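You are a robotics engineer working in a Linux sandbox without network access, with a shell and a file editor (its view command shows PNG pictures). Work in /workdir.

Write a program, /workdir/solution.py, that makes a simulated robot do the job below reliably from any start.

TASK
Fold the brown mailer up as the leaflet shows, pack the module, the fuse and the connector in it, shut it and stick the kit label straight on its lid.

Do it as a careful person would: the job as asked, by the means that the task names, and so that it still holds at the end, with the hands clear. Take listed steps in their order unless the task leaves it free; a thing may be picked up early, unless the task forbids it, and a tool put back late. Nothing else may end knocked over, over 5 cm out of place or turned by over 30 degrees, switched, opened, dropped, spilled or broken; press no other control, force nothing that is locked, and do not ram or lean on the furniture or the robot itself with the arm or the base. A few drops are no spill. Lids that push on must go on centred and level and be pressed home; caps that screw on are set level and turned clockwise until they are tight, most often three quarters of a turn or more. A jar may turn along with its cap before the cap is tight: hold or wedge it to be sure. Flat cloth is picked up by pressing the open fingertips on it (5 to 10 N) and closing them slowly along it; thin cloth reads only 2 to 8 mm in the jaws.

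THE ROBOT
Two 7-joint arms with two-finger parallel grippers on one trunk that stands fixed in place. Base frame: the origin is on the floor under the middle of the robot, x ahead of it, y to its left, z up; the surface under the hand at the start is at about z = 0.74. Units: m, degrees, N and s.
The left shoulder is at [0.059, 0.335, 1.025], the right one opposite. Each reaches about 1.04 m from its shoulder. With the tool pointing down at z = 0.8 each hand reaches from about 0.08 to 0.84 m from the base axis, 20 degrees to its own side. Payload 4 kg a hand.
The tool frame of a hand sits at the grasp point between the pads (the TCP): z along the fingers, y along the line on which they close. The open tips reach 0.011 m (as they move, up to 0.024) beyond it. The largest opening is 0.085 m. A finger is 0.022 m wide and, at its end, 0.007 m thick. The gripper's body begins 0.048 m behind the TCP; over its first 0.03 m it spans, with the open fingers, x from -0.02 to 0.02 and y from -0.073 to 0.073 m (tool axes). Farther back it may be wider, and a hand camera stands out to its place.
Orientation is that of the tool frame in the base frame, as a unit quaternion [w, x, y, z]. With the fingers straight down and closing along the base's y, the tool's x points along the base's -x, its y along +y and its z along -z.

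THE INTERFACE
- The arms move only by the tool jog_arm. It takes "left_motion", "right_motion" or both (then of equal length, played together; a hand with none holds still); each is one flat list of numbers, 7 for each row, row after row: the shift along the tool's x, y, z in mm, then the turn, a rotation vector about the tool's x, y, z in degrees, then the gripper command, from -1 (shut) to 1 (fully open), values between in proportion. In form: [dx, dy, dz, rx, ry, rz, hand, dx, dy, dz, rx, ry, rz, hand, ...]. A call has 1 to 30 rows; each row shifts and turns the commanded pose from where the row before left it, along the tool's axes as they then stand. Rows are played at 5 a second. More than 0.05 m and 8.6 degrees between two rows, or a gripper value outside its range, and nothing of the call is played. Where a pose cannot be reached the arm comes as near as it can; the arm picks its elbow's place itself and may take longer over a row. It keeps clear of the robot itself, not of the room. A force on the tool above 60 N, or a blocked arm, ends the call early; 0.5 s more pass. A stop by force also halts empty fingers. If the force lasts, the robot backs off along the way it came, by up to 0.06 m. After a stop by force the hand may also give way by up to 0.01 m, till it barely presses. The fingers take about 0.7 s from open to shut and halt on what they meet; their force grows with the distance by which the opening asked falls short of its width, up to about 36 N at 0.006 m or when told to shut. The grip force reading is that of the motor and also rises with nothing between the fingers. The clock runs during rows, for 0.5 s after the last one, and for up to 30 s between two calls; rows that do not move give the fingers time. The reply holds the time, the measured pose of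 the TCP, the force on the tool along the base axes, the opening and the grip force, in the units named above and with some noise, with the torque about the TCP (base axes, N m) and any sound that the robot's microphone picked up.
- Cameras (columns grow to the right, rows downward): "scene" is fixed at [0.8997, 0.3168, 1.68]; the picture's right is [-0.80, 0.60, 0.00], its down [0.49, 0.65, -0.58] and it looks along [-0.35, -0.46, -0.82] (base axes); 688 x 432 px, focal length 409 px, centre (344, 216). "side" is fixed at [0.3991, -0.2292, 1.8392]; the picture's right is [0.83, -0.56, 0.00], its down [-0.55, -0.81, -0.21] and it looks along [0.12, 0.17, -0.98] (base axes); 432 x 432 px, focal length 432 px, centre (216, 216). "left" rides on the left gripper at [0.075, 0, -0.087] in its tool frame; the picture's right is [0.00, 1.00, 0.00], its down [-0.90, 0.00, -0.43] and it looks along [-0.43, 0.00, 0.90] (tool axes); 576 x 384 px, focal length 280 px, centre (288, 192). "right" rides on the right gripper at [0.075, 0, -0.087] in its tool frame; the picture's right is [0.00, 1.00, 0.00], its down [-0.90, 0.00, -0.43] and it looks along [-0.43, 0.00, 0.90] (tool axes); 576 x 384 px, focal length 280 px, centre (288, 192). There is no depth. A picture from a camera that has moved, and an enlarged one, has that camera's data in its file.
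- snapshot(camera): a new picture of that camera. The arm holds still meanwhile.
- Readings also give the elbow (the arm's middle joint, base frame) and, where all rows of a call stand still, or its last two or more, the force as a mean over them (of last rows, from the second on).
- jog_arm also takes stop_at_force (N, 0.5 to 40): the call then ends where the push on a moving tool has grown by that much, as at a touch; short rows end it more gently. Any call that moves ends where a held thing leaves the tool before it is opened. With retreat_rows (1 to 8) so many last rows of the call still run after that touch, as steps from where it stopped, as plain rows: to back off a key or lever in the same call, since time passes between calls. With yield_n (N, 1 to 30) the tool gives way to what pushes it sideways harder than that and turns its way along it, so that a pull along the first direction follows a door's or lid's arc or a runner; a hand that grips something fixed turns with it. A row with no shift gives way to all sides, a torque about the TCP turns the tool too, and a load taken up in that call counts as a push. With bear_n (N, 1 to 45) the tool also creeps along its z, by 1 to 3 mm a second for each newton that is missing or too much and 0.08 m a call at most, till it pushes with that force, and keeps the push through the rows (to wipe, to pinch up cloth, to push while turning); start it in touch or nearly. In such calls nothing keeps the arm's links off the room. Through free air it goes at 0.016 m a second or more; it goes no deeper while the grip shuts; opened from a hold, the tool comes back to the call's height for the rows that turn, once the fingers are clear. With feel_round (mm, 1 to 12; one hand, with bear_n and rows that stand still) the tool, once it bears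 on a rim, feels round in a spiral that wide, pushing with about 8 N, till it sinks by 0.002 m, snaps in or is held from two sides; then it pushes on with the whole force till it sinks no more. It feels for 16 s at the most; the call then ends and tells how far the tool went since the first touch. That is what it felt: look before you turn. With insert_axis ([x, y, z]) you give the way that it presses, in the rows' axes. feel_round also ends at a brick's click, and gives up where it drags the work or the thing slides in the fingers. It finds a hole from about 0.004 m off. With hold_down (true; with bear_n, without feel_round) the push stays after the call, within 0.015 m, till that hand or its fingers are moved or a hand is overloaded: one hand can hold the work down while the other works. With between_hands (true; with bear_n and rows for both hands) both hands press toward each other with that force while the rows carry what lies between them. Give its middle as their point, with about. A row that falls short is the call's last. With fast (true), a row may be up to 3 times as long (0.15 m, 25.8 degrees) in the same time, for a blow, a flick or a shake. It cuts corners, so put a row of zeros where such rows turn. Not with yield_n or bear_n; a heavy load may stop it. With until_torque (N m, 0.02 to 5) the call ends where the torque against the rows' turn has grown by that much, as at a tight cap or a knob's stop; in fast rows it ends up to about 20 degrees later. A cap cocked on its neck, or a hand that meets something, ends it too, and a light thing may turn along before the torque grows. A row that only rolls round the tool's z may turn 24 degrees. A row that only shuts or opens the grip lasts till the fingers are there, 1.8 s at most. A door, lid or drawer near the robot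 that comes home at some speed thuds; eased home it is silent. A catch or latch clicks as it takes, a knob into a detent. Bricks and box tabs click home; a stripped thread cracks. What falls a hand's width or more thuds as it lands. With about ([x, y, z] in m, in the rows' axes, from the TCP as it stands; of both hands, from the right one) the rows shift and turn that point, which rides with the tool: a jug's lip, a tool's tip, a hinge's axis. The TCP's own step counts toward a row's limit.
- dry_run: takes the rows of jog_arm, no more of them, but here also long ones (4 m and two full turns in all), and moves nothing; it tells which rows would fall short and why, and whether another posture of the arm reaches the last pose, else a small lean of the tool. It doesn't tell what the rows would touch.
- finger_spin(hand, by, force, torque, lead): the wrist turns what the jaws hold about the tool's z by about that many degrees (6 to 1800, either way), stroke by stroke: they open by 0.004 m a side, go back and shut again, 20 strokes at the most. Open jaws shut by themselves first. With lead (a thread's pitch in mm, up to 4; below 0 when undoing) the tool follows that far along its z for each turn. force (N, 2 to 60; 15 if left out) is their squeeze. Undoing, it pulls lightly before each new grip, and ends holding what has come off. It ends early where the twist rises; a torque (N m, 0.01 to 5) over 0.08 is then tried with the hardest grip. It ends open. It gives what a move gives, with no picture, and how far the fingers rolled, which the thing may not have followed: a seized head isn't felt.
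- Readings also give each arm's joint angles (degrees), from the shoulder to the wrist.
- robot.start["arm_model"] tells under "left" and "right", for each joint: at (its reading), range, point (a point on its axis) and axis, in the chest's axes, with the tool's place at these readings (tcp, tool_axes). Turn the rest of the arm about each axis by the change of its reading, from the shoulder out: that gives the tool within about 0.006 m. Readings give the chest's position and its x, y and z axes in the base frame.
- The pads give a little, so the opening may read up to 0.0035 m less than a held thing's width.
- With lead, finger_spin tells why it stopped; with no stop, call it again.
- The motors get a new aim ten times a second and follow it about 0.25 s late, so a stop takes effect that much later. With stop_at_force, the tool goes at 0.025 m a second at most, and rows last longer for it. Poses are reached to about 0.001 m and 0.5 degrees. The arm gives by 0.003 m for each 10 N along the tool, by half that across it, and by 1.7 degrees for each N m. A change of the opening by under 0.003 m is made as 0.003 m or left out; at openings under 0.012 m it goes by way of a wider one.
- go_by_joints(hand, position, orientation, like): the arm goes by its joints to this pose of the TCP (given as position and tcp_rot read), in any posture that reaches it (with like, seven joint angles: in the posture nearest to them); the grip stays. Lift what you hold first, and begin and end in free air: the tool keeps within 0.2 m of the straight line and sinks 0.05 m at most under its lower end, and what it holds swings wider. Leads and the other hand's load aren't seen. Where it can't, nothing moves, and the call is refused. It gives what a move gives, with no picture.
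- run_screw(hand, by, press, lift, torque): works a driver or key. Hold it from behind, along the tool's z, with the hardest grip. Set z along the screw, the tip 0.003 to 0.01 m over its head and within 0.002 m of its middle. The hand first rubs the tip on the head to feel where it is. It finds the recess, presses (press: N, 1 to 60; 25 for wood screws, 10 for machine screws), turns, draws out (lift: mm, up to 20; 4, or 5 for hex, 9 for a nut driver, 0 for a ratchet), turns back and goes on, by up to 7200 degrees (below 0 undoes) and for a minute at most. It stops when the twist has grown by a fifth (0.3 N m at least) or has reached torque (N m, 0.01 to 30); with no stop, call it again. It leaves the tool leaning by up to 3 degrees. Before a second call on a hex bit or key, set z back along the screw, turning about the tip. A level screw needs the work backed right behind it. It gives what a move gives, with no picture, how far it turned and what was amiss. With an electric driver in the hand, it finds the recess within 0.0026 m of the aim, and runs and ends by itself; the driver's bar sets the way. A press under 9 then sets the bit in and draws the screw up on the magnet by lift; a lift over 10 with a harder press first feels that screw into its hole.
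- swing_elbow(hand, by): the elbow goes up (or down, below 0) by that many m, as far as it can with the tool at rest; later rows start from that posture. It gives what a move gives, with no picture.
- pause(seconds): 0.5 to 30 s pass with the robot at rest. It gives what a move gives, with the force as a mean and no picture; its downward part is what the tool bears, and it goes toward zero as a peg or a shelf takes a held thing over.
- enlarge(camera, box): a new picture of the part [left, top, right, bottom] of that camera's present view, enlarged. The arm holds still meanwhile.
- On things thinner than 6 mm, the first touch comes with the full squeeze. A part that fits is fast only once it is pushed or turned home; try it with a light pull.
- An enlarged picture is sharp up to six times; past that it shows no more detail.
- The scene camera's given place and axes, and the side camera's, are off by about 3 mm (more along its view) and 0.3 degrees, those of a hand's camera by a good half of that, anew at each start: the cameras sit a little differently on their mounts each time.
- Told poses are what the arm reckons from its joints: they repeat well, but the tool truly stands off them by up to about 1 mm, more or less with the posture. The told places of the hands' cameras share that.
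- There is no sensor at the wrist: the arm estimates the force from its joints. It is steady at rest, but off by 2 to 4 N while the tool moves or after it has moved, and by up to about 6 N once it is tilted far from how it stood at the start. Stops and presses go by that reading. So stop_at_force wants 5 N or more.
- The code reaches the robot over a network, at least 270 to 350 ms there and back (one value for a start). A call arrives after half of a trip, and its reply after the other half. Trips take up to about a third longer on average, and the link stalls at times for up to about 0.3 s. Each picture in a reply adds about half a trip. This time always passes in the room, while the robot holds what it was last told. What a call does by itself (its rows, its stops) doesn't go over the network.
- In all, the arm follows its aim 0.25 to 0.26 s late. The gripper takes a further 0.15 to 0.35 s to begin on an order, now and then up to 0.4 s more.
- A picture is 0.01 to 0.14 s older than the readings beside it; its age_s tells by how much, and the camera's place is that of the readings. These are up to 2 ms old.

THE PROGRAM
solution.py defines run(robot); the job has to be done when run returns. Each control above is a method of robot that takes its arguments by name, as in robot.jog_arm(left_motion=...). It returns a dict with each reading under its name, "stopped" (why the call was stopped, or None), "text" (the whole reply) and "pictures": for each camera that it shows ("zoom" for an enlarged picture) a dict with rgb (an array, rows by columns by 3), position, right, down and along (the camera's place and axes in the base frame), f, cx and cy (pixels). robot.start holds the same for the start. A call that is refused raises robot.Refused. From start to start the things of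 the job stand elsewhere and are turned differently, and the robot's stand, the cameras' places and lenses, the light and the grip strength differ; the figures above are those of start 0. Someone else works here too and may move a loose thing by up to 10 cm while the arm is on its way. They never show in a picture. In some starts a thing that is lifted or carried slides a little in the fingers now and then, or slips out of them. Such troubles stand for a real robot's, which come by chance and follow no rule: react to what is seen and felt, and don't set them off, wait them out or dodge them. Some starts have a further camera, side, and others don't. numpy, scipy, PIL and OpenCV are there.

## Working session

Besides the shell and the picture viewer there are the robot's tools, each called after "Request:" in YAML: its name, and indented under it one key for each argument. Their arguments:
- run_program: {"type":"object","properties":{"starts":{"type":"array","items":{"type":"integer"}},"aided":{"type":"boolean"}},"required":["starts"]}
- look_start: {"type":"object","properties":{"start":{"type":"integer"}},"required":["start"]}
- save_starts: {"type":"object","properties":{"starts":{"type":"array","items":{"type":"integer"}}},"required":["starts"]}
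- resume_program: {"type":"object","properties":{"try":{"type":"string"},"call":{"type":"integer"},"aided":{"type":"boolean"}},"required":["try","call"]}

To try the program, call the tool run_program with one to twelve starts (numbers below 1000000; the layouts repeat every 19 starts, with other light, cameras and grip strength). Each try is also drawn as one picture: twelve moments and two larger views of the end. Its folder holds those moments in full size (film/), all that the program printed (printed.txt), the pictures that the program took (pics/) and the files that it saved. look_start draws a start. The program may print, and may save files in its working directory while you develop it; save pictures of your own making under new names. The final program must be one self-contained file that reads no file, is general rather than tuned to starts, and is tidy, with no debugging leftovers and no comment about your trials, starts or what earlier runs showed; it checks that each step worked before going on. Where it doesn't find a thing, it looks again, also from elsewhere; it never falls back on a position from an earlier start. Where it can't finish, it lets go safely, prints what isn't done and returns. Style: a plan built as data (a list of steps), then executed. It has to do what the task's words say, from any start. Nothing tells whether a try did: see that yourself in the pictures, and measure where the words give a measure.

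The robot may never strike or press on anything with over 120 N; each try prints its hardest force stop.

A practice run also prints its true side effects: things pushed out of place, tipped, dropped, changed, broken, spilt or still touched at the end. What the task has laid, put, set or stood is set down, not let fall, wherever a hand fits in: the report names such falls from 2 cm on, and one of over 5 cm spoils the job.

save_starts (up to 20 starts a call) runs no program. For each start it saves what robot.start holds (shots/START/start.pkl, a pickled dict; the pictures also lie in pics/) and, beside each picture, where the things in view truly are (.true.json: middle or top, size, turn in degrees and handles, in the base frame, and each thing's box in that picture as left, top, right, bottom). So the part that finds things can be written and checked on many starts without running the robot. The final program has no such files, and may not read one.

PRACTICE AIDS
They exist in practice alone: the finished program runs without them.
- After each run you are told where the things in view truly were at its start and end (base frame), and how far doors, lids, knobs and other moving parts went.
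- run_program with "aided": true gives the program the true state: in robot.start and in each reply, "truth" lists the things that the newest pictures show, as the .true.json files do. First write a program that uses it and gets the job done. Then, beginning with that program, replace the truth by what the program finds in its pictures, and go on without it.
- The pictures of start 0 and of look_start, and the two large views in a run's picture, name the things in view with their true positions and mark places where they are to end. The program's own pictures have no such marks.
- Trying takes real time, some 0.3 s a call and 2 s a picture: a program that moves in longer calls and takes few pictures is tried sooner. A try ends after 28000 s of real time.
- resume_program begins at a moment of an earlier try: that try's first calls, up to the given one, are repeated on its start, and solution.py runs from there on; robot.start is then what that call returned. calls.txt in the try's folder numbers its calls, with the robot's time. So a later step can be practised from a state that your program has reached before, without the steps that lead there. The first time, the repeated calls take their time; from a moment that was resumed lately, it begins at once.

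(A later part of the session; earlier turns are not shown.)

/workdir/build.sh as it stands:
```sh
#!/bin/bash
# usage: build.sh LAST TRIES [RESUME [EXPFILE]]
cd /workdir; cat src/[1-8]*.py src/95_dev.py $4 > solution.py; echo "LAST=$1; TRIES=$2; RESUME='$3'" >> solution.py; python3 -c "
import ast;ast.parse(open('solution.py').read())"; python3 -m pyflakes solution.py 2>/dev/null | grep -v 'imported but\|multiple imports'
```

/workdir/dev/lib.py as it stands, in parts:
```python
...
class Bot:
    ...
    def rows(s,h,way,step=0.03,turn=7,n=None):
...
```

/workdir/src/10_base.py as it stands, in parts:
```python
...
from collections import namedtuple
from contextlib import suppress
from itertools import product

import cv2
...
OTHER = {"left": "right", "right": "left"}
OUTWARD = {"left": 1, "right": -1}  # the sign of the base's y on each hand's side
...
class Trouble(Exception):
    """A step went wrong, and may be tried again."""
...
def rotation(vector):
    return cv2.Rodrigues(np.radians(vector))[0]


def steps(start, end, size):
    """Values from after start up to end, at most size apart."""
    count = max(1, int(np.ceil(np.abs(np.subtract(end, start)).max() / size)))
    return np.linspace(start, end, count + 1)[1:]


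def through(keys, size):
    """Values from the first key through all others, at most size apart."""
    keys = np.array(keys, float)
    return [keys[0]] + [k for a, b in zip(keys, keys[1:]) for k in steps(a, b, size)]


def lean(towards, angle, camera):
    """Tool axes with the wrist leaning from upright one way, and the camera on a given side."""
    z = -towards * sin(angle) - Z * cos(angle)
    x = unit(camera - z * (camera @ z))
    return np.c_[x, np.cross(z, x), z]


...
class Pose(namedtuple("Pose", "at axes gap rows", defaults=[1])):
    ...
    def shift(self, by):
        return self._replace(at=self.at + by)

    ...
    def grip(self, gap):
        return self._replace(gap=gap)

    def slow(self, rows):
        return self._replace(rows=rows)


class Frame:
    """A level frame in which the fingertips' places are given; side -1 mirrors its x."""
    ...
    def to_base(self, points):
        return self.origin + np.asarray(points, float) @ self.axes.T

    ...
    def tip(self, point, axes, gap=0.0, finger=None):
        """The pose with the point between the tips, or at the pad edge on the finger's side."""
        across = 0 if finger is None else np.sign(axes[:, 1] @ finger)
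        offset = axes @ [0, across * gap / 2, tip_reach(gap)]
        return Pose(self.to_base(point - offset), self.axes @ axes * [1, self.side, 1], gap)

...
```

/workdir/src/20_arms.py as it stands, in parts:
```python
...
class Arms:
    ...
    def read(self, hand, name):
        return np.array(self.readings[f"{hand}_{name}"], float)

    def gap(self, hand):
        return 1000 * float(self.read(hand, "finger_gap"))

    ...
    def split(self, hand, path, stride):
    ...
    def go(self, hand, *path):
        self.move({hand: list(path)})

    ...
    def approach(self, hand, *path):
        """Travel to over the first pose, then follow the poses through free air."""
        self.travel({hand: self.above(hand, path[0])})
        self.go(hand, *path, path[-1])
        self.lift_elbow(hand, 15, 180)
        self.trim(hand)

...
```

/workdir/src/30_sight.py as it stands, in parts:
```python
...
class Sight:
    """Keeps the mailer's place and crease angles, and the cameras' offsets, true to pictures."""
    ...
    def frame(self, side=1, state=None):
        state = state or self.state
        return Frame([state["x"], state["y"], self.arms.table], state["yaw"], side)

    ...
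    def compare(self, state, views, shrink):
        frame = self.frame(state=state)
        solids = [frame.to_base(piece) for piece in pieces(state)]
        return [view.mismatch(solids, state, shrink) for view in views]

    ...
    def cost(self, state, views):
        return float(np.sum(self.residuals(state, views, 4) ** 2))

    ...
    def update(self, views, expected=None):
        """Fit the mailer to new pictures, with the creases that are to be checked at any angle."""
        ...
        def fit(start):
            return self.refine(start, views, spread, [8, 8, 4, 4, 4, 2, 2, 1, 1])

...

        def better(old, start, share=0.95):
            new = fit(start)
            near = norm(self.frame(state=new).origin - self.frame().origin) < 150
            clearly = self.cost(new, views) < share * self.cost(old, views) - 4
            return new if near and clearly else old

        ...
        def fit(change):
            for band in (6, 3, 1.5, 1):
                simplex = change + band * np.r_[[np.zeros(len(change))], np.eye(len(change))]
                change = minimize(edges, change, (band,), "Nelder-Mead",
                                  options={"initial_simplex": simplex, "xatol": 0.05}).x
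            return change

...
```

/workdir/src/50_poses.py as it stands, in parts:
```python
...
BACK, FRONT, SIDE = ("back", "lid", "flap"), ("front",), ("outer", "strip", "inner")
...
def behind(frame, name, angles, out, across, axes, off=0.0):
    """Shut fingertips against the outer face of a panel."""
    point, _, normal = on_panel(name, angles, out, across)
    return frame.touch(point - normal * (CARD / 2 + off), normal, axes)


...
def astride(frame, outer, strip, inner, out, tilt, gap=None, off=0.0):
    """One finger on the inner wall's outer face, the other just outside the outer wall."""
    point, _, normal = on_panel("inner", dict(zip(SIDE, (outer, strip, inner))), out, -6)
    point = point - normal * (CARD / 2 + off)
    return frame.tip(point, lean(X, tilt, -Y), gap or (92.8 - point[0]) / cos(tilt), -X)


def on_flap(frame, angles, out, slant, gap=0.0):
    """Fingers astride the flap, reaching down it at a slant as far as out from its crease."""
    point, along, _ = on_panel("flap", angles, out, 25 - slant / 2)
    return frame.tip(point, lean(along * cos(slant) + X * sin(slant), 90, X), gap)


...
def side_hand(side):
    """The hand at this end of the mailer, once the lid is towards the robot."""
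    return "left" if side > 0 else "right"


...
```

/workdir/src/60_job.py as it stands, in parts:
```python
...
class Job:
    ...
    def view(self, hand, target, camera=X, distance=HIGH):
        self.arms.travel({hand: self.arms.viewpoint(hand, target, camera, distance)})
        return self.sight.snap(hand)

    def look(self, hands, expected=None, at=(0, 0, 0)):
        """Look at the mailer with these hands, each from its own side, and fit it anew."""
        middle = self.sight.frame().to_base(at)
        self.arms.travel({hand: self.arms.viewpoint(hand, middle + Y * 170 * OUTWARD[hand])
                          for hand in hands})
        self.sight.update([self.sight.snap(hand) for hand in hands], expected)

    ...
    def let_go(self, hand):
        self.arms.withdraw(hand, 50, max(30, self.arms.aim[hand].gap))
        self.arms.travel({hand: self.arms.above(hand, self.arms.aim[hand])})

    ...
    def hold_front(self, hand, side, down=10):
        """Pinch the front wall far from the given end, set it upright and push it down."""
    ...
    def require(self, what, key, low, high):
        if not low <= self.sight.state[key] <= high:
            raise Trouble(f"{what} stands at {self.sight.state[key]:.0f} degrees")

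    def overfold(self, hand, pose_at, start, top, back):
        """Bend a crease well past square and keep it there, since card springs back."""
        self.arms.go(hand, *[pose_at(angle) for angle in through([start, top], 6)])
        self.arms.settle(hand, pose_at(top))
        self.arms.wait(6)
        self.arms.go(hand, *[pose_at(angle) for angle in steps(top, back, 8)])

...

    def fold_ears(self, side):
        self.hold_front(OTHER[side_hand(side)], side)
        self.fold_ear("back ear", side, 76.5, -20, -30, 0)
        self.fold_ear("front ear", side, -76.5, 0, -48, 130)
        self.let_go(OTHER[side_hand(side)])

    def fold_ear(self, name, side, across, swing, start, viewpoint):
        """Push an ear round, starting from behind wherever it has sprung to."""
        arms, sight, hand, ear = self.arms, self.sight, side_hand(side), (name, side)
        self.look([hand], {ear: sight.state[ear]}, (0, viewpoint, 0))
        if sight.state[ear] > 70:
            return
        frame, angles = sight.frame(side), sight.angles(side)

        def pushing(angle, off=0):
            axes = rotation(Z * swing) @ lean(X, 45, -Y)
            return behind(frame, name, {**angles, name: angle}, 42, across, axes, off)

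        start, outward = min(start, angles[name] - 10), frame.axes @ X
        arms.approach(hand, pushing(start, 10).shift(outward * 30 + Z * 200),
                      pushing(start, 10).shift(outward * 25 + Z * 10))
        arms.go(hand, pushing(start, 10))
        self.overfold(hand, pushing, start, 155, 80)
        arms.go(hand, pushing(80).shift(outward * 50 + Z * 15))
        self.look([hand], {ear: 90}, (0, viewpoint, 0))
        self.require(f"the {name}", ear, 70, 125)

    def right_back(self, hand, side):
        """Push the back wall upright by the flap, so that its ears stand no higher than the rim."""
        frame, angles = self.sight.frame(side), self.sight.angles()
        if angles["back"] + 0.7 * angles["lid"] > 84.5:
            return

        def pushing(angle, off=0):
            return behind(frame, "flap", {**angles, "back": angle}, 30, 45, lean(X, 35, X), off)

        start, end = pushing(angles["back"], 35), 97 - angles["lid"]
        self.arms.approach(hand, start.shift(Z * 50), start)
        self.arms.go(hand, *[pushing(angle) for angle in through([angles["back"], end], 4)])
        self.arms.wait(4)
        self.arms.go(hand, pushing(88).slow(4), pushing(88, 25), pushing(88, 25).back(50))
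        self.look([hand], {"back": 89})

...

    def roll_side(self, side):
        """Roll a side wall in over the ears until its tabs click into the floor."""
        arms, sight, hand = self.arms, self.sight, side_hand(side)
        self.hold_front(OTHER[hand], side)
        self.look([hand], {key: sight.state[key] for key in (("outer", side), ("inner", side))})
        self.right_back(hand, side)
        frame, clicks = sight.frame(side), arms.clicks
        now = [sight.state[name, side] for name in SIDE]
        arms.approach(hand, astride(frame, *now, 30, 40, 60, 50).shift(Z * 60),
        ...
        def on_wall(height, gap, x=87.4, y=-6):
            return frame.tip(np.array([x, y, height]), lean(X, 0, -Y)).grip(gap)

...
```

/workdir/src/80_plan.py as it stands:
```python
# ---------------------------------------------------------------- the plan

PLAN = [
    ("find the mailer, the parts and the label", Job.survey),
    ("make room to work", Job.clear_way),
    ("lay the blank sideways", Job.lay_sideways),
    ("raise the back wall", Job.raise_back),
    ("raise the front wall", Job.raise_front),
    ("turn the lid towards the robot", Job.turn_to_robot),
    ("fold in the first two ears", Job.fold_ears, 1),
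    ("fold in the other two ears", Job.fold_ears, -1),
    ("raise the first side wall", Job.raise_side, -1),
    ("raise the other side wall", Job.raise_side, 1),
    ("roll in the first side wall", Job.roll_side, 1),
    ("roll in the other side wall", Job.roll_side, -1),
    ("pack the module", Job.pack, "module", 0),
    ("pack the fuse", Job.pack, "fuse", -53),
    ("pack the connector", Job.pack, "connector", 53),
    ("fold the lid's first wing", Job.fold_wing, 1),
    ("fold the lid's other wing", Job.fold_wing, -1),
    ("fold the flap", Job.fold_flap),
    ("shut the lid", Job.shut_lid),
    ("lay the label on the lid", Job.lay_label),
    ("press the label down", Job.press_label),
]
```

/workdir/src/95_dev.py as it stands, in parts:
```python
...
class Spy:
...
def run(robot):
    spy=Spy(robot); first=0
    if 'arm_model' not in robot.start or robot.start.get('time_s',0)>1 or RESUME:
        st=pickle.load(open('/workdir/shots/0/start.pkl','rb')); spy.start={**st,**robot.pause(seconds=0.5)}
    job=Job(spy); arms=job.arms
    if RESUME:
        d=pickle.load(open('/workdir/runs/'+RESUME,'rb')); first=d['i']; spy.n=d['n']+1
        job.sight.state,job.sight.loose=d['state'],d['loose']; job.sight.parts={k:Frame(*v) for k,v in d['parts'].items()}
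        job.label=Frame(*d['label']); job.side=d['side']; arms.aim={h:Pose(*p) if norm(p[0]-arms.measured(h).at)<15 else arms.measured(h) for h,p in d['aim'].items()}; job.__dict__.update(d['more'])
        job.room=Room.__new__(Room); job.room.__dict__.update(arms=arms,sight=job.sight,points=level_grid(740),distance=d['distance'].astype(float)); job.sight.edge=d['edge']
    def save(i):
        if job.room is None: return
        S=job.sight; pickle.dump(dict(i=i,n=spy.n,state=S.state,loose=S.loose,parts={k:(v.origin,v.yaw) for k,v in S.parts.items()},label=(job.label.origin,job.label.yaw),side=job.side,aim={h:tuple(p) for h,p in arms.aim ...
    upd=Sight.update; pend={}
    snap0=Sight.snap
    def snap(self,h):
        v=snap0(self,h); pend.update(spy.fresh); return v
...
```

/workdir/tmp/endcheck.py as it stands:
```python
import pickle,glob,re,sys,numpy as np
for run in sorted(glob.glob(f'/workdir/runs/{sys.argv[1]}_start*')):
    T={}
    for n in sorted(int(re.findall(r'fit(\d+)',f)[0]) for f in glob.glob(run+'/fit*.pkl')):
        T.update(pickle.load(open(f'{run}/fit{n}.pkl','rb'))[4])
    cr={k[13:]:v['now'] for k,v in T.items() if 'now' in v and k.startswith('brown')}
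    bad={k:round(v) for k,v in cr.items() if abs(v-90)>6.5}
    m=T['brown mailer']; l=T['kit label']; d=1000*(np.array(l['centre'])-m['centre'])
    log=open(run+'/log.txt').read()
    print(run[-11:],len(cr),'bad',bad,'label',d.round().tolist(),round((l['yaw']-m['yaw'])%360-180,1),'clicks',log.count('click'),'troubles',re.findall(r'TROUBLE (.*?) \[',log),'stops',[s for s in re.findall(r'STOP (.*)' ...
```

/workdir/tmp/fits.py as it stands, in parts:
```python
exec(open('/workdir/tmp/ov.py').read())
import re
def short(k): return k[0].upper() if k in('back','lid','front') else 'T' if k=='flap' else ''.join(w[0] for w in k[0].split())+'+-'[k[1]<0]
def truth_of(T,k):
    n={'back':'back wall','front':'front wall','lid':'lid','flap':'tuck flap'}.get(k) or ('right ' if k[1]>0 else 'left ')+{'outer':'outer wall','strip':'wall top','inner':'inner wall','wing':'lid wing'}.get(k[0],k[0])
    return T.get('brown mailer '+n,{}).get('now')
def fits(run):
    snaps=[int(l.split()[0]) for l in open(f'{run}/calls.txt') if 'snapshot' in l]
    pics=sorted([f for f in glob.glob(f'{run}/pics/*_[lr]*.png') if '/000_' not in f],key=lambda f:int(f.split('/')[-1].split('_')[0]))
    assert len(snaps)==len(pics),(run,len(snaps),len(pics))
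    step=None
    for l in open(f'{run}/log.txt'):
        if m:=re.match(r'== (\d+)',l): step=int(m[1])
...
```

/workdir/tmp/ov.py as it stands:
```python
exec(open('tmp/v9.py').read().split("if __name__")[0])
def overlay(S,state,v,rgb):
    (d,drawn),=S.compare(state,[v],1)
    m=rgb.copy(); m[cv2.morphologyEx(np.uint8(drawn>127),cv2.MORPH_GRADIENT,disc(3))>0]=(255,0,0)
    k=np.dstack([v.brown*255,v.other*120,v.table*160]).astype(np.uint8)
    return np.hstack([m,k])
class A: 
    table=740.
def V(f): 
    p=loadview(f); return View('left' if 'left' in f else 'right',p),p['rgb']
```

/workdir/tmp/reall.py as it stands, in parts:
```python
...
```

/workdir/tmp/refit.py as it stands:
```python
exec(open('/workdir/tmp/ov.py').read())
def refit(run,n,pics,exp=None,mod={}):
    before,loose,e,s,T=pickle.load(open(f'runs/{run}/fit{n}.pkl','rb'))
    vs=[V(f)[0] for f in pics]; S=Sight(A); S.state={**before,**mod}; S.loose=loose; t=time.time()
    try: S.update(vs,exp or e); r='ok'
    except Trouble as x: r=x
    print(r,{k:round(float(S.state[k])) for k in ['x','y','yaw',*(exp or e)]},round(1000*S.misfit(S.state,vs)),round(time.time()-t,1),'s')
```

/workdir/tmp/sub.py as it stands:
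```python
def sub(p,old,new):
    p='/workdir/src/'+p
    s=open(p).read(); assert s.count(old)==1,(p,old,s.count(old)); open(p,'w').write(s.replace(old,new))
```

```bash
cd /workdir; ls runs/086_start35/pics | head -30; head -5 runs/086_start35/calls.txt; cat > tmp/t1.py <<'E'
exec(open('/workdir/tmp/fits.py').read())
run='runs/086_start35'
pics=sorted([f for f in glob.glob(f'{run}/pics/*_[lr]*.png')],key=lambda f:int(f.split('/')[-1].split('_')[0]))
ns=sorted(int(re.findall(r'fit(\d+)',f)[0]) for f in glob.glob(run+'/fit*.pkl'))
pics=pics[-len(ns):]; rows=[]
for n,f in zip(ns,pics):
    before,loose,exp,s,T=pickle.load(open(f'{run}/fit{n}.pkl','rb'))
    if not exp: continue
    v,rgb=V(f); S=Sight(A); key=list(exp)[0]
    print(n,key,round(s[key]),[round(S.cost({**s,key:a},[v])) for a in range(-70,121,10)])
    if 'front' in key[0]: rows.append(cv2.resize(overlay(S,s,v,rgb)[:,:576],None,fx=1,fy=1))
Image.fromarray(np.vstack([np.hstack(rows[:2]),np.hstack(rows[2:])])).save('tmp/a.png')
E
python3 tmp/t1.py
```

```text
160_right.json
160_right.png
165_right.json
165_right.png
171_left.json
171_left.png
185_left.json
185_left.png
187_left.json
187_left.png
201_left.json
201_left.png
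207_left.json
207_left.png
213_right.json
213_right.png
227_right.json
227_right.png
229_right.json
229_right.png
242_right.json
242_right.png
1 5.8 s jog_arm
2 6.2 s snapshot
3 6.7 s snapshot
4 8.8 s jog_arm
5 9.2 s snapshot
136 ('back ear', 1) -19 [55, 52, 50, 45, 40, 38, 39, 42, 46, 51, 55, 59, 63, 65, 67, 67, 67, 68, 68, 68]
148 ('back ear', 1) 90 [35, 43, 50, 56, 59, 60, 59, 54, 46, 38, 31, 25, 21, 19, 18, 18, 18, 18, 18, 18]
150 ('front ear', 1) -25 [3, 3, 3, 3, 3, 3, 3, 3, 3, 3, 3, 3, 3, 3, 3, 3, 3, 3, 3, 3]
163 ('front ear', 1) 90 [3, 3, 3, 3, 3, 3, 3, 3, 3, 3, 3, 3, 3, 3, 3, 3, 3, 3, 3, 3]
174 ('back ear', -1) -19 [28, 25, 21, 15, 8, 6, 7, 10, 14, 18, 24, 30, 35, 40, 43, 43, 43, 43, 44, 44]
186 ('back ear', -1) 90 [22, 30, 38, 41, 45, 46, 46, 40, 32, 24, 17, 11, 8, 6, 5, 5, 5, 5, 5, 5]
188 ('front ear', -1) -25 [2, 2, 2, 2, 2, 2, 2, 2, 2, 2, 2, 2, 2, 2, 2, 2, 2, 2, 2, 2]
200 ('front ear', -1) 90 [2, 2, 2, 2, 2, 2, 2, 2, 2, 2, 2, 2, 2, 2, 2, 2, 2, 2, 2, 2]
```

View /workdir/tmp/a.png

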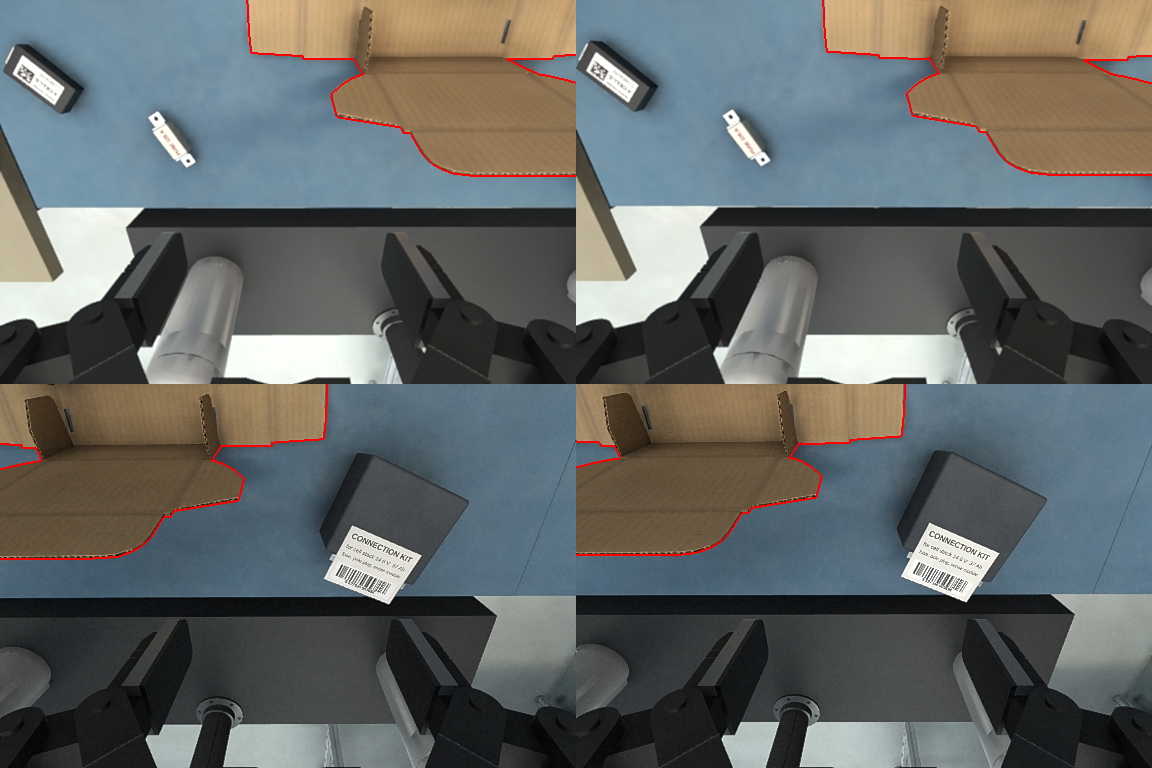

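```bash
cd /workdir; cat > tmp/t2.py <<'E'
exec(open('/workdir/tmp/fits.py').read())
run='runs/086_start35'
before,loose,exp,s,T=pickle.load(open(f'{run}/fit136.pkl','rb'))
v,rgb=V(f'{run}/pics/171_left.png'); S=Sight(A); S.state=s; fr=S.frame()
v.known[:]=1
cam=np.array([[0,1,0],[-.9,0,-.43],[-.43,0,.9]]).T
for name,camera,offs in (('X',X,[(0,170),(40,170),(80,170),(0,100)]),('Y',Y,[(0,170),(0,100),(0,50),(0,0)]),('-Y',-Y,[(0,170),(0,100)]),('-X',-X,[(0,170)])):
  for ox,oy in offs:
   for h in (290,230):
    ax=lean(X,0,camera); at=fr.origin+[ox,oy,h]
    v.at=at+ax@[75,0,-87]; v.axes=ax@cam
    out=[]
    for key in (('back ear',1),('front ear',1)):
        base={**s,('back ear',1):90,('front ear',1):90}
        for a in (-50,-25,0,30):
            v.brown=np.float32(0*v.known); st={**base,key:a}
            (d,dr),=S.compare(st,[v],1); v.brown=np.float32(dr)/255
            out.append(round(S.cost(base,[v])-S.cost(st,[v])))
    print(name,ox,oy,h,out)
E
python3 tmp/t2.py
```

```text
X 0 170 290 [24, 30, 25, 5, 12, 4, 0, 0]
X 0 170 230 [43, 52, 46, 13, 26, 7, 0, 0]
X 40 170 290 [25, 31, 28, 8, 4, 2, 0, 0]
X 40 170 230 [41, 51, 47, 17, 8, 3, 0, 0]
X 80 170 290 [24, 31, 29, 11, 1, 2, 0, 0]
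X 80 170 230 [40, 51, 49, 22, 1, 6, 0, 0]
X 0 100 290 [10, 24, 24, 8, 1, 2, 0, 0]
X 0 100 230 [23, 43, 47, 20, 3, 4, 0, 0]
Y 0 170 290 [27, 25, 12, 0, 23, 16, 3, 0]
Y 0 170 230 [49, 43, 21, 0, 43, 31, 8, 0]
Y 0 100 290 [15, 27, 18, 1, 19, 16, 5, 0]
Y 0 100 230 [39, 50, 34, 2, 38, 32, 12, 0]
Y 0 50 290 [6, 27, 24, 3, 14, 15, 7, 0]
Y 0 50 230 [18, 52, 46, 7, 30, 32, 18, 0]
Y 0 0 290 [2, 19, 24, 5, 7, 11, 8, 0]
Y 0 0 230 [5, 29, 33, 15, 14, 18, 15, 2]
-Y 0 170 290 [3, 20, 22, 4, 10, 13, 8, 0]
-Y 0 170 230 [10, 43, 44, 11, 23, 27, 19, 2]
-Y 0 100 290 [0, 5, 14, 3, 1, 3, 4, 0]
-Y 0 100 230 [1, 10, 24, 6, 3, 6, 11, 1]
-X 0 170 290 [6, 9, 4, 0, 22, 24, 17, 2]
-X 0 170 230 [16, 18, 5, 0, 38, 41, 29, 4]
```

```bash
cd /workdir; python3 - <<'E'
s=open('src/60_job.py').read()
a=s.index('    def fold_ears(self, side):'); b=s.index('    def right_back(')
new='''    def fold_ears(self, side):
        arms, sight, hand = self.arms, self.sight, side_hand(side)

        def see(ears):
            end = sight.frame(side).to_base(X * 110)
            sight.update([self.view(hand, end, Y * OUTWARD[hand], 250)], ears)

        self.hold_front(OTHER[hand], side)
        ears = [("back ear", side), ("front ear", side)]
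        see({ear: sight.state[ear] for ear in ears})
        self.push_ear("back ear", side, -30, 76.5, -20)
        self.push_ear("front ear", side, -48, -76.5, 0)
        see(dict.fromkeys(ears, 90))
        self.let_go(OTHER[hand])
        for ear in ears:
            self.require(f"the {ear[0]}", ear, 65, 125)

    def push_ear(self, name, side, start, across, swing):
        """Push an ear round, from behind wherever it has sprung to."""
        arms, hand = self.arms, side_hand(side)
        frame, angles = self.sight.frame(side), self.sight.angles(side)
        if angles[name] > 65:
            return

        def pushing(angle, off=0):
            axes = rotation(Z * swing) @ lean(X, 45, -Y)
            return behind(frame, name, {**angles, name: angle}, 42, across, axes, off)

        start, outward = min(start, angles[name] - 10), frame.axes @ X
        ready = pushing(start, 10)
        arms.approach(hand, ready.shift(outward * 30 + Z * 200), ready.shift(outward * 25 + Z * 10))
        arms.go(hand, ready)
        self.overfold(hand, pushing, start, 155, 80)
        arms.go(hand, pushing(80).shift(outward * 50 + Z * 15))

'''
open('src/60_job.py','w').write(s[:a]+new+s[b:])
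E
./build.sh 7 3 085_start35/state6.pkl
```

```text
(no output)
```

Request:
resume_program:
  try: "085_start35"
  call: 126
  aided: true

```text
start 35: the program ran to its end; ended at 555 s after 70 calls; force stops 0; side effects: none; picture: runs/087_start35/film.png
truly, at the start (base frame, m): brown mailer middle [0.354, 0.113, 0.741], turned -107.0 degrees; module middle [0.381, 0.503, 0.749], turned 46.0 degrees; brown mailer inside top [0.358, 0.112, 0.743], turned -107.0 degrees; fuse middle [0.305, 0.359, 0.75], turned 29.0 degrees; connector middle [0.51, 0.33, 0.751], turned 156.0 degrees; kit label middle [0.28, -0.229, 0.815], turned -113.0 degrees; brown mailer right back ear middle [0.401, -0.019, 0.741], turned to 0.0 degrees (shut 90.0, open 0.0); brown mailer right outer wall middle [0.318, -0.001, 0.741], turned to -0.0 degrees (shut 90.0, open 0.0); brown mailer right wall top middle [0.308, -0.032, 0.741], turned to 0.0 degrees (shut 90.0, open 0.0); brown mailer back wall middle [0.436, 0.088, 0.741], turned to -0.0 degrees (shut 90.0, open 0.0); brown mailer right inner wall middle [0.299, -0.062, 0.741], turned to 0.0 degrees (shut 90.0, open 0.0); brown mailer right lid wing middle [0.486, -0.034, 0.741], turned to 0.0 degrees (shut 90.0, open 0.0); brown mailer right front ear middle [0.24, 0.032, 0.741], turned to -0.0 degrees (shut 90.0, open 0.0); brown mailer lid middle [0.516, 0.063, 0.741], turned to -0.0 degrees (shut 90.0, open 0.0); brown mailer front wall middle [0.273, 0.139, 0.741], turned to 0.0 degrees (shut 90.0, open 0.0); brown mailer left back ear middle [0.468, 0.195, 0.741], turned to 0.0 degrees (shut 90.0, open 0.0)
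truly, at the end (base frame, m): brown mailer middle [0.463, 0.038, 0.741], turned 90.0 degrees; module middle [0.381, 0.503, 0.749], turned 46.0 degrees; brown mailer inside top [0.459, 0.038, 0.743], turned 90.0 degrees; fuse middle [0.305, 0.359, 0.75], turned 29.0 degrees; connector middle [0.53, 0.34, 0.751], turned 155.0 degrees; kit label middle [0.28, -0.229, 0.815], turned -113.0 degrees; brown mailer left lid wing middle [0.375, -0.063, 0.851], turned to -0.1 degrees (shut 90.0, open 0.0); brown mailer tuck flap middle [0.351, 0.038, 0.926], turned to 1.1 degrees (shut 90.0, open 0.0); brown mailer lid middle [0.375, 0.038, 0.85], turned to -4.2 degrees (shut 90.0, open 0.0); brown mailer left back ear middle [0.424, -0.048, 0.774], turned to 95.1 degrees (shut 90.0, open 0.0); brown mailer left front ear middle [0.495, -0.049, 0.769], turned to 92.0 degrees (shut 90.0, open 0.0); brown mailer right lid wing middle [0.375, 0.138, 0.851], turned to 0.0 degrees (shut 90.0, open 0.0); brown mailer left outer wall middle [0.463, -0.082, 0.742], turned to 0.4 degrees (shut 90.0, open 0.0); brown mailer front wall middle [0.52, 0.038, 0.77], turned to 89.5 degrees (shut 90.0, open 0.0); brown mailer left wall top middle [0.463, -0.115, 0.742], turned to -0.0 degrees (shut 90.0, open 0.0); brown mailer back wall middle [0.399, 0.038, 0.77], turned to 76.0 degrees (shut 90.0, open 0.0)
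truly, parts that move: brown mailer right back ear turns from 90 (shut) to 0 (open) degrees: 0 at the start, -19.1 to 156.2 on the way, 90.5 at the end; brown mailer right outer wall turns from 90 (shut) to 0 (open) degrees: -0 at the start, -0 to 0.5 on the way, 0.5 at the end; brown mailer right wall top turns from 90 (shut) to 0 (open) degrees: 0 at the start, 0 to 0 on the way, -0 at the end; brown mailer back wall turns from 90 (shut) to 0 (open) degrees: -0 at the start, -0 to 83.9 on the way, 76 at the end; brown mailer right inner wall turns from 90 (shut) to 0 (open) degrees: 0 at the start, 0 to 0 on the way, -0 at the end; brown mailer right lid wing turns from 90 (shut) to 0 (open) degrees: 0 at the start, 0 to 0 on the way, 0 at the end; brown mailer right front ear turns from 90 (shut) to 0 (open) degrees: -0 at the start, -34.1 to 153.8 on the way, 91.5 at the end; brown mailer lid turns from 90 (shut) to 0 (open) degrees: -0 at the start, -4.3 to -0 on the way, -4.2 at the end
```

```bash
cd /workdir; cat runs/087_start35/log.txt; sed -i "s/086_start35/087_start35/; s/key=list(exp)\[0\]/key=list(exp)[-1]/" tmp/t1.py; python3 tmp/t1.py
```

```text
== 6 fold in the first two ears #127 t=352 [16, 28, 143] [23, -34, 141]
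  #130 r (459,39,450) err 3.2 1.3 -0.1 mis 3 B81/82
  #136 l (459,38,450) err 0.0 -1.4 -0.2 mis 0 be+-18/? fe+-34/? B82/82
  #148 swing left [25, 27, 139]
  #148 left hand o row 1 elbows [0.254, 0.273, 1.394] [0.3481, -0.1878, 1.2959] at [0.5625, 0.2846, 1.0303] [0.5176, -0.0141, 0.7861]
  #159 swing left [18, 22, 141]
  #159 left hand o row 1 elbows [0.1751, 0.2201, 1.414] [0.3491, -0.188, 1.296] at [0.4597, 0.1477, 0.99] [0.5177, -0.0139, 0.7853]
  #160 l (460,37,450) err -1.1 -0.8 -0.1 mis 0 be+89/? fe+90/92 B74/74
== 7 fold in the other two ears #162 t=455 [18, 22, 141] [28, -23, 136]
  #165 swing left [23, 22, 139]
  #165 left hand o row 1 elbows [0.2311, 0.2169, 1.3921] [0.084, -0.435, 1.432] at [0.5163, 0.0922, 1.0302] [0.3805, -0.3807, 1.0286]
  #166 l (460,38,450) err 0.2 -0.8 0.2 mis 0 B74/74
  #172 r (462,39,451) err 0.6 1.3 0.5 mis 0 be--18/? fe--34/-34 B74/74
  #194 r (463,39,450) err 0.4 1.4 0.4 mis 0 be-90/? fe-90/92 B75/76
== end #196 t=555
136 ('front ear', 1) -34 [405, 398, 386, 377, 376, 384, 394, 396, 396, 399, 401, 401, 401, 401, 401, 402, 402, 402, 402, 402]
160 ('front ear', 1) 90 [421, 422, 422, 421, 417, 412, 408, 396, 388, 385, 384, 384, 384, 384, 384, 384, 384, 384, 384, 384]
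172 ('front ear', -1) -34 [300, 292, 281, 270, 269, 277, 287, 289, 289, 292, 295, 295, 295, 295, 295, 295, 295, 295, 295, 295]
194 ('front ear', -1) 90 [306, 308, 310, 306, 304, 301, 294, 283, 274, 271, 270, 270, 270, 270, 270, 270, 270, 270, 270, 270]
```

View /workdir/tmp/a.png

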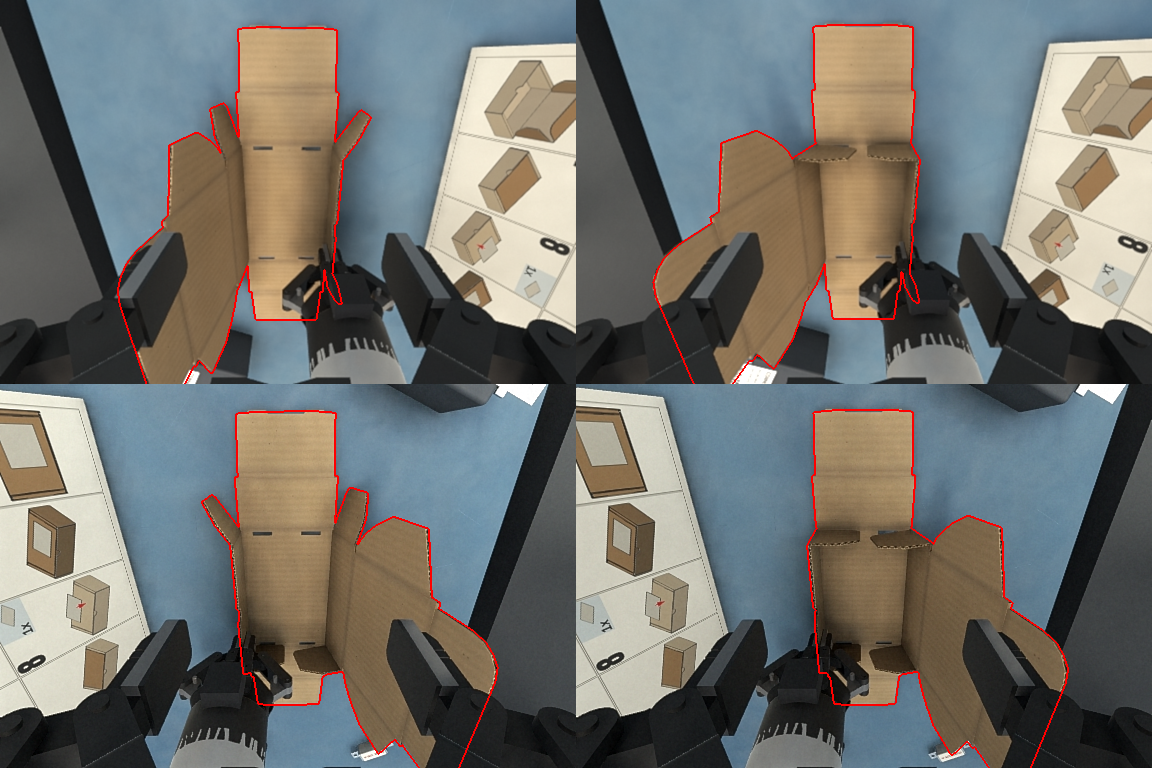

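```bash
cd /workdir; python3 - <<'E'
exec(open('tmp/sub.py').read())
sub('30_sight.py','share=0.95','share=1')
sub('30_sight.py','self.cost(old, views) - 4','self.cost(old, views) - 6')
E
./build.sh 20 3; cat > tmp/t3.py <<'E'
exec(open('/workdir/tmp/refit.py').read())
import re
run='087_start35'
pics=sorted([f for f in glob.glob(f'runs/{run}/pics/*_[lr]*.png')],key=lambda f:int(f.split('/')[-1].split('_')[0]))
ns=sorted(int(re.findall(r'fit(\d+)',f)[0]) for f in glob.glob(f'runs/{run}/fit*.pkl'))
P=dict(zip(ns,pics[-len(ns):]))
refit(run,136,[P[136]],{('back ear',1):90,('front ear',1):90})
refit(run,172,[P[172]],{('back ear',-1):90,('front ear',-1):90})
refit(run,160,[P[160]],{('back ear',1):-20,('front ear',1):-25})
refit(run,194,[P[194]],{('back ear',-1):-20,('front ear',-1):-25})
E
python3 tmp/t3.py; python3 tmp/reall.py 085
```

```text
ok {'x': 459, 'y': 38, 'yaw': 450, ('back ear', 1): -18, ('front ear', 1): -34} 0 2.9 s
ok {'x': 462, 'y': 39, 'yaw': 451, ('back ear', -1): -18, ('front ear', -1): -34} 0 2.8 s
ok {'x': 460, 'y': 37, 'yaw': 450, ('back ear', 1): 49, ('front ear', 1): 20} 1 1.7 s
ok {'x': 463, 'y': 39, 'yaw': 450, ('back ear', -1): 111, ('front ear', -1): 51} 0 2.9 s
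228 216.53004002571106
('085_start35', 6, 158, ('back ear', 1), 90, 81, None)
('085_start35', 6, 158, ('front ear', 1), 90, -37, -37.3)
```

```bash
cd /workdir; python3 tmp/endcheck.py 085; python3 tmp/endcheck.py 079; for r in runs/085_start2[0138] runs/079_start1[345]; do echo $r; awk '/^== 10/,/^== 12/' $r/log.txt | grep -E 'heard|==' | cut -c1-110; done; grep -h heard runs/0[78]*/log.txt | sed 's/#[0-9]*//; s/[0-9.]\+/N/g' | sort | uniq -c | sort -rn | head
```

```text
085_start20 16 bad {} label [3.0, -5.0, 58.0] 0.0 clicks 4 troubles ["the fuse isn't in the fingers"] stops [] short 0 trunk 0 end
085_start21 16 bad {} label [-4.0, -1.0, 58.0] 1.0 clicks 4 troubles ["the module isn't in the fingers"] stops [] short 3 trunk 0 end
085_start23 16 bad {} label [-3.0, -2.0, 58.0] 1.0 clicks 4 troubles ["the connector isn't in the fingers"] stops [] short 0 trunk 0 end
085_start26 16 bad {} label [0.0, -2.0, 58.0] 0.0 clicks 4 troubles [] stops [] short 0 trunk 0 end
085_start27 16 bad {} label [0.0, -4.0, 58.0] 1.0 clicks 4 troubles [] stops [] short 0 trunk 0 end
085_start28 16 bad {} label [-3.0, 3.0, 58.0] 2.0 clicks 4 troubles [] stops [] short 0 trunk 0 end
085_start29 16 bad {} label [-2.0, -3.0, 58.0] 1.0 clicks 4 troubles [] stops [] short 0 trunk 0 end
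085_start30 16 bad {} label [-2.0, -2.0, 58.0] 1.0 clicks 4 troubles [] stops [] short 0 trunk 0 end
085_start34 16 bad {} label [-3.0, -1.0, 58.0] 2.0 clicks 4 troubles [] stops [] short 0 trunk 0 end
085_start35 16 bad {'right front ear': -69} label [-1.0, 3.0, 58.0] 1.0 clicks 4 troubles [] stops [] short 0 trunk 0 end
085_start37 16 bad {} label [-2.0, 1.0, 58.0] 2.0 clicks 4 troubles [] stops [] short 0 trunk 0 end
085_start41 16 bad {} label [-2.0, -1.0, 58.0] 0.0 clicks 4 troubles [] stops [] short 0 trunk 0 end
079_start13 16 bad {} label [-4.0, -3.0, 58.0] 1.0 clicks 4 troubles [] stops [] short 0 trunk 0 end
079_start14 16 bad {} label [0.0, 0.0, 58.0] 1.0 clicks 4 troubles [] stops [] short 0 trunk 0 end
079_start15 16 bad {'lid': -4, 'tuck flap': 39} label [33.0, -421.0, 74.0] 8.0 clicks 4 troubles ["the right hand can't reach its pose", "the right hand can't reach its pose", "the right hand can't reach its pose"] stops [] short 30 trunk 0 UNFINISHED
079_start16 16 bad {'lid': 47, 'tuck flap': 44} label [-135.0, -271.0, 74.0] -39.0 clicks 4 troubles ["the connector isn't in the fingers", "the connector isn't in the fingers", 'the lid stands at 49 degrees', "the mailer doesn't look as it should", "the mailer doesn't look as it should"] stops [] short 0 trunk 0 UNFINISHED
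079_start19 16 bad {} label [-3.0, 1.0, 58.0] 1.0 clicks 4 troubles [] stops [] short 0 trunk 0 end
079_start22 16 bad {'right front ear': 0, 'right wall top': 0, 'right inner wall': 0, 'right outer wall': -1, 'front wall': 0, 'right back ear': -18, 'left front ear': 0, 'left inner wall': 0, 'right lid wing': 0, 'lid': -2, 'left outer wall': 0, 'left back ear': -18, 'left lid wing': 0, 'left wall top': 0, 'tuck flap': 1} label [67.0, -431.0, 74.0] -118.0 clicks 0 troubles ['the right hand found nothing to bear on', 'the right hand found nothing to bear on', 'the right hand found nothing to bear on'] stops [] short 0 trunk 0 UNFINISHED
079_start24 16 bad {} label [-4.0, -4.0, 58.0] 0.0 clicks 4 troubles [] stops [] short 0 trunk 0 end
079_start25 16 bad {} label [-1.0, 0.0, 58.0] 2.0 clicks 4 troubles [] stops [] short 0 trunk 0 end
079_start31 16 bad {} label [-1.0, -2.0, 58.0] 0.0 clicks 4 troubles ["the fuse isn't in the fingers"] stops [] short 0 trunk 0 end
/079_start9 16 bad {'lid': -3, 'tuck flap': 37} label [-146.0, -403.0, 74.0] 34.0 clicks 4 troubles ["the left hand can't reach its pose", "the left hand can't reach its pose", "the left hand can't reach its pose"] stops [] short 36 trunk 47 UNFINISHED
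runs/085_start20
== 10 roll in the first side wall #254 t=686 [18, 24, 142] [25, -19, 137]
  #275 heard click, click
== 11 roll in the other side wall #283 t=767 [18, 23, 142] [25, -19, 137]
  #299 heard click, click
== 12 pack the module #305 t=830 [25, 19, 137] [19, -26, 142]
runs/085_start21
== 10 roll in the first side wall #287 t=786 [20, 26, 141] [25, -22, 138]
  #311 heard click, click
== 11 roll in the other side wall #316 t=869 [19, 24, 141] [25, -22, 138]
  #332 heard click, click
== 12 pack the module #338 t=933 [26, 16, 135] [18, -27, 142]
runs/085_start23
== 10 roll in the first side wall #277 t=774 [9, 32, 144] [19, -14, 138]
  #301 heard click, click
== 11 roll in the other side wall #307 t=858 [9, 30, 144] [19, -14, 137]
  #323 heard click, click
== 12 pack the module #330 t=924 [15, 24, 143] [13, -22, 142]
runs/085_start28
== 10 roll in the first side wall #248 t=672 [19, 25, 142] [24, -19, 138]
  #272 heard click, click
== 11 roll in the other side wall #277 t=752 [18, 23, 142] [24, -19, 138]
  #295 heard click, click
== 12 pack the module #299 t=815 [25, 17, 136] [17, -24, 142]
runs/079_start13
== 10 roll in the first side wall #260 t=696 [22, 30, 141] [31, -18, 132]
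  #285 heard click, click
== 11 roll in the other side wall #289 t=776 [21, 26, 141] [31, -17, 132]
  #307 heard click, click
== 12 pack the module #311 t=840 [27, 20, 136] [25, -27, 140]
runs/079_start14
== 10 roll in the first side wall #253 t=693 [21, 26, 141] [30, -18, 133]
  #274 heard click, click
== 11 roll in the other side wall #282 t=774 [21, 24, 141] [31, -17, 132]
  #298 heard click, click
== 12 pack the module #305 t=839 [28, 21, 136] [24, -26, 140]
runs/079_start15
== 10 roll in the first side wall #265 t=719 [11, 28, 144] [19, -17, 139]
  #290 heard click, click
== 11 roll in the other side wall #294 t=801 [11, 25, 144] [19, -17, 139]
  #313 heard click, click
== 12 pack the module #317 t=870 [19, 23, 141] [13, -25, 143]
     78    heard click, click
      1    heard thud
```

```bash
cd /workdir; python3 - <<'E'
exec(open('tmp/sub.py').read())
s=open('src/60_job.py').read()
a=s.index('    def roll_side(self, side):')
new='''    def roll_over(self, hand, side):
        """Roll the inner wall in over the ears, with the other finger backing the outer wall."""
        arms, frame = self.arms, self.sight.frame(side)
        now = [self.sight.state[name, side] for name in SIDE]
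        arms.approach(hand, astride(frame, *now, 30, 40, 60, 50).shift(Z * 60),
                      astride(frame, *now, 30, 40, 60, 50), astride(frame, *now, 30, 40, 60, 8))
        arms.go(hand, *[astride(frame, angle, 58, 15, 30, 40, 60) for angle in steps(45, 90, 5)])
        keys = [(90, 58, 15, 30, 40), (90, 90, 20, 32, 30), (90, 95, 45, 44, 12),
                (90, 92, 62, 48, 3), (90, 85, 80, 47, 0)]
        arms.go(hand, *[astride(frame, *key).slow(2) for key in through(keys, 9)])
        arms.go(hand, on_wall(frame, 13, 6).slow(6), on_wall(frame, 6, 6).slow(4))

    def lock_side(self, side, tabs):
        """Close up a side wall and press it down, until so many tabs in all have clicked home."""
        arms, sight, hand = self.arms, self.sight, side_hand(side)
        self.hold_front(OTHER[hand], side)
        self.look([hand], {key: sight.state[key] for key in (("outer", side), ("inner", side))})
        if sight.state["inner", side] < 75:
            self.right_back(hand, side)
            self.roll_over(hand, side)
        else:
            arms.approach(hand, on_wall(sight.frame(side), 90, 36))
            arms.go(hand, on_wall(sight.frame(side), 7, 36).slow(8))
        wall = partial(on_wall, sight.frame(side))
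        for _ in range(4):
            arms.go(hand, wall(7, 26).slow(4), *[wall(z, 0) for z in (7, 8, 9, 10, 11, 12, 12)])
            if arms.gap(hand) < 11:
                break
        else:
            raise Trouble("the inner wall doesn't close up to the outer one")
        arms.go(hand, wall(0, 0).slow(6), wall(8, 0).slow(2), wall(8, 30).slow(5), wall(90, 30),
                wall(90, 0).slow(5))
        for y in (-6, -30, 22):
            over, home = wall(66, 0, 85.5, y), wall(48, 0, 85.5, y)
            arms.go(hand, over, home.slow(8), over.slow(3))
            if arms.clicks >= tabs:
                break
        sight.state.update({(name, side): 90 for name in SIDE + ("front ear", "back ear")})
        self.look([hand], {("outer", side): 90, ("inner", side): 90})
        self.let_go(OTHER[hand])
        self.require("the side wall", ("outer", side), 82, 98)
        if arms.clicks < tabs:
            raise Trouble("the tabs haven't clicked")
        sight.state.update({"back": 89, ("outer", side): 90, ("inner", side): 90})
        sight.loose = ["lid"]
'''
open('src/60_job.py','w').write(s[:a]+new)
sub('50_poses.py','''def on_flap(''','''def on_wall(frame, height, gap, x=87.4, y=-6):
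    """Upright fingers round a rolled side wall, or shut on its top."""
    return frame.tip(np.array([x, y, height]), lean(X, 0, -Y)).grip(gap)


def on_flap(''')
sub('10_base.py','from contextlib import suppress\n','from contextlib import suppress\nfrom functools import partial\n')
sub('80_plan.py','Job.roll_side, 1)','Job.lock_side, 1, 2)')
sub('80_plan.py','Job.roll_side, -1)','Job.lock_side, -1, 4)')
sub('95_dev.py',"job.label=Frame(*d['label']);","arms.clicks=0 if first<11 else 2 if first==11 else 4; job.label=Frame(*d['label']);")
E
./build.sh 20 4
```

```text
(no output)
```

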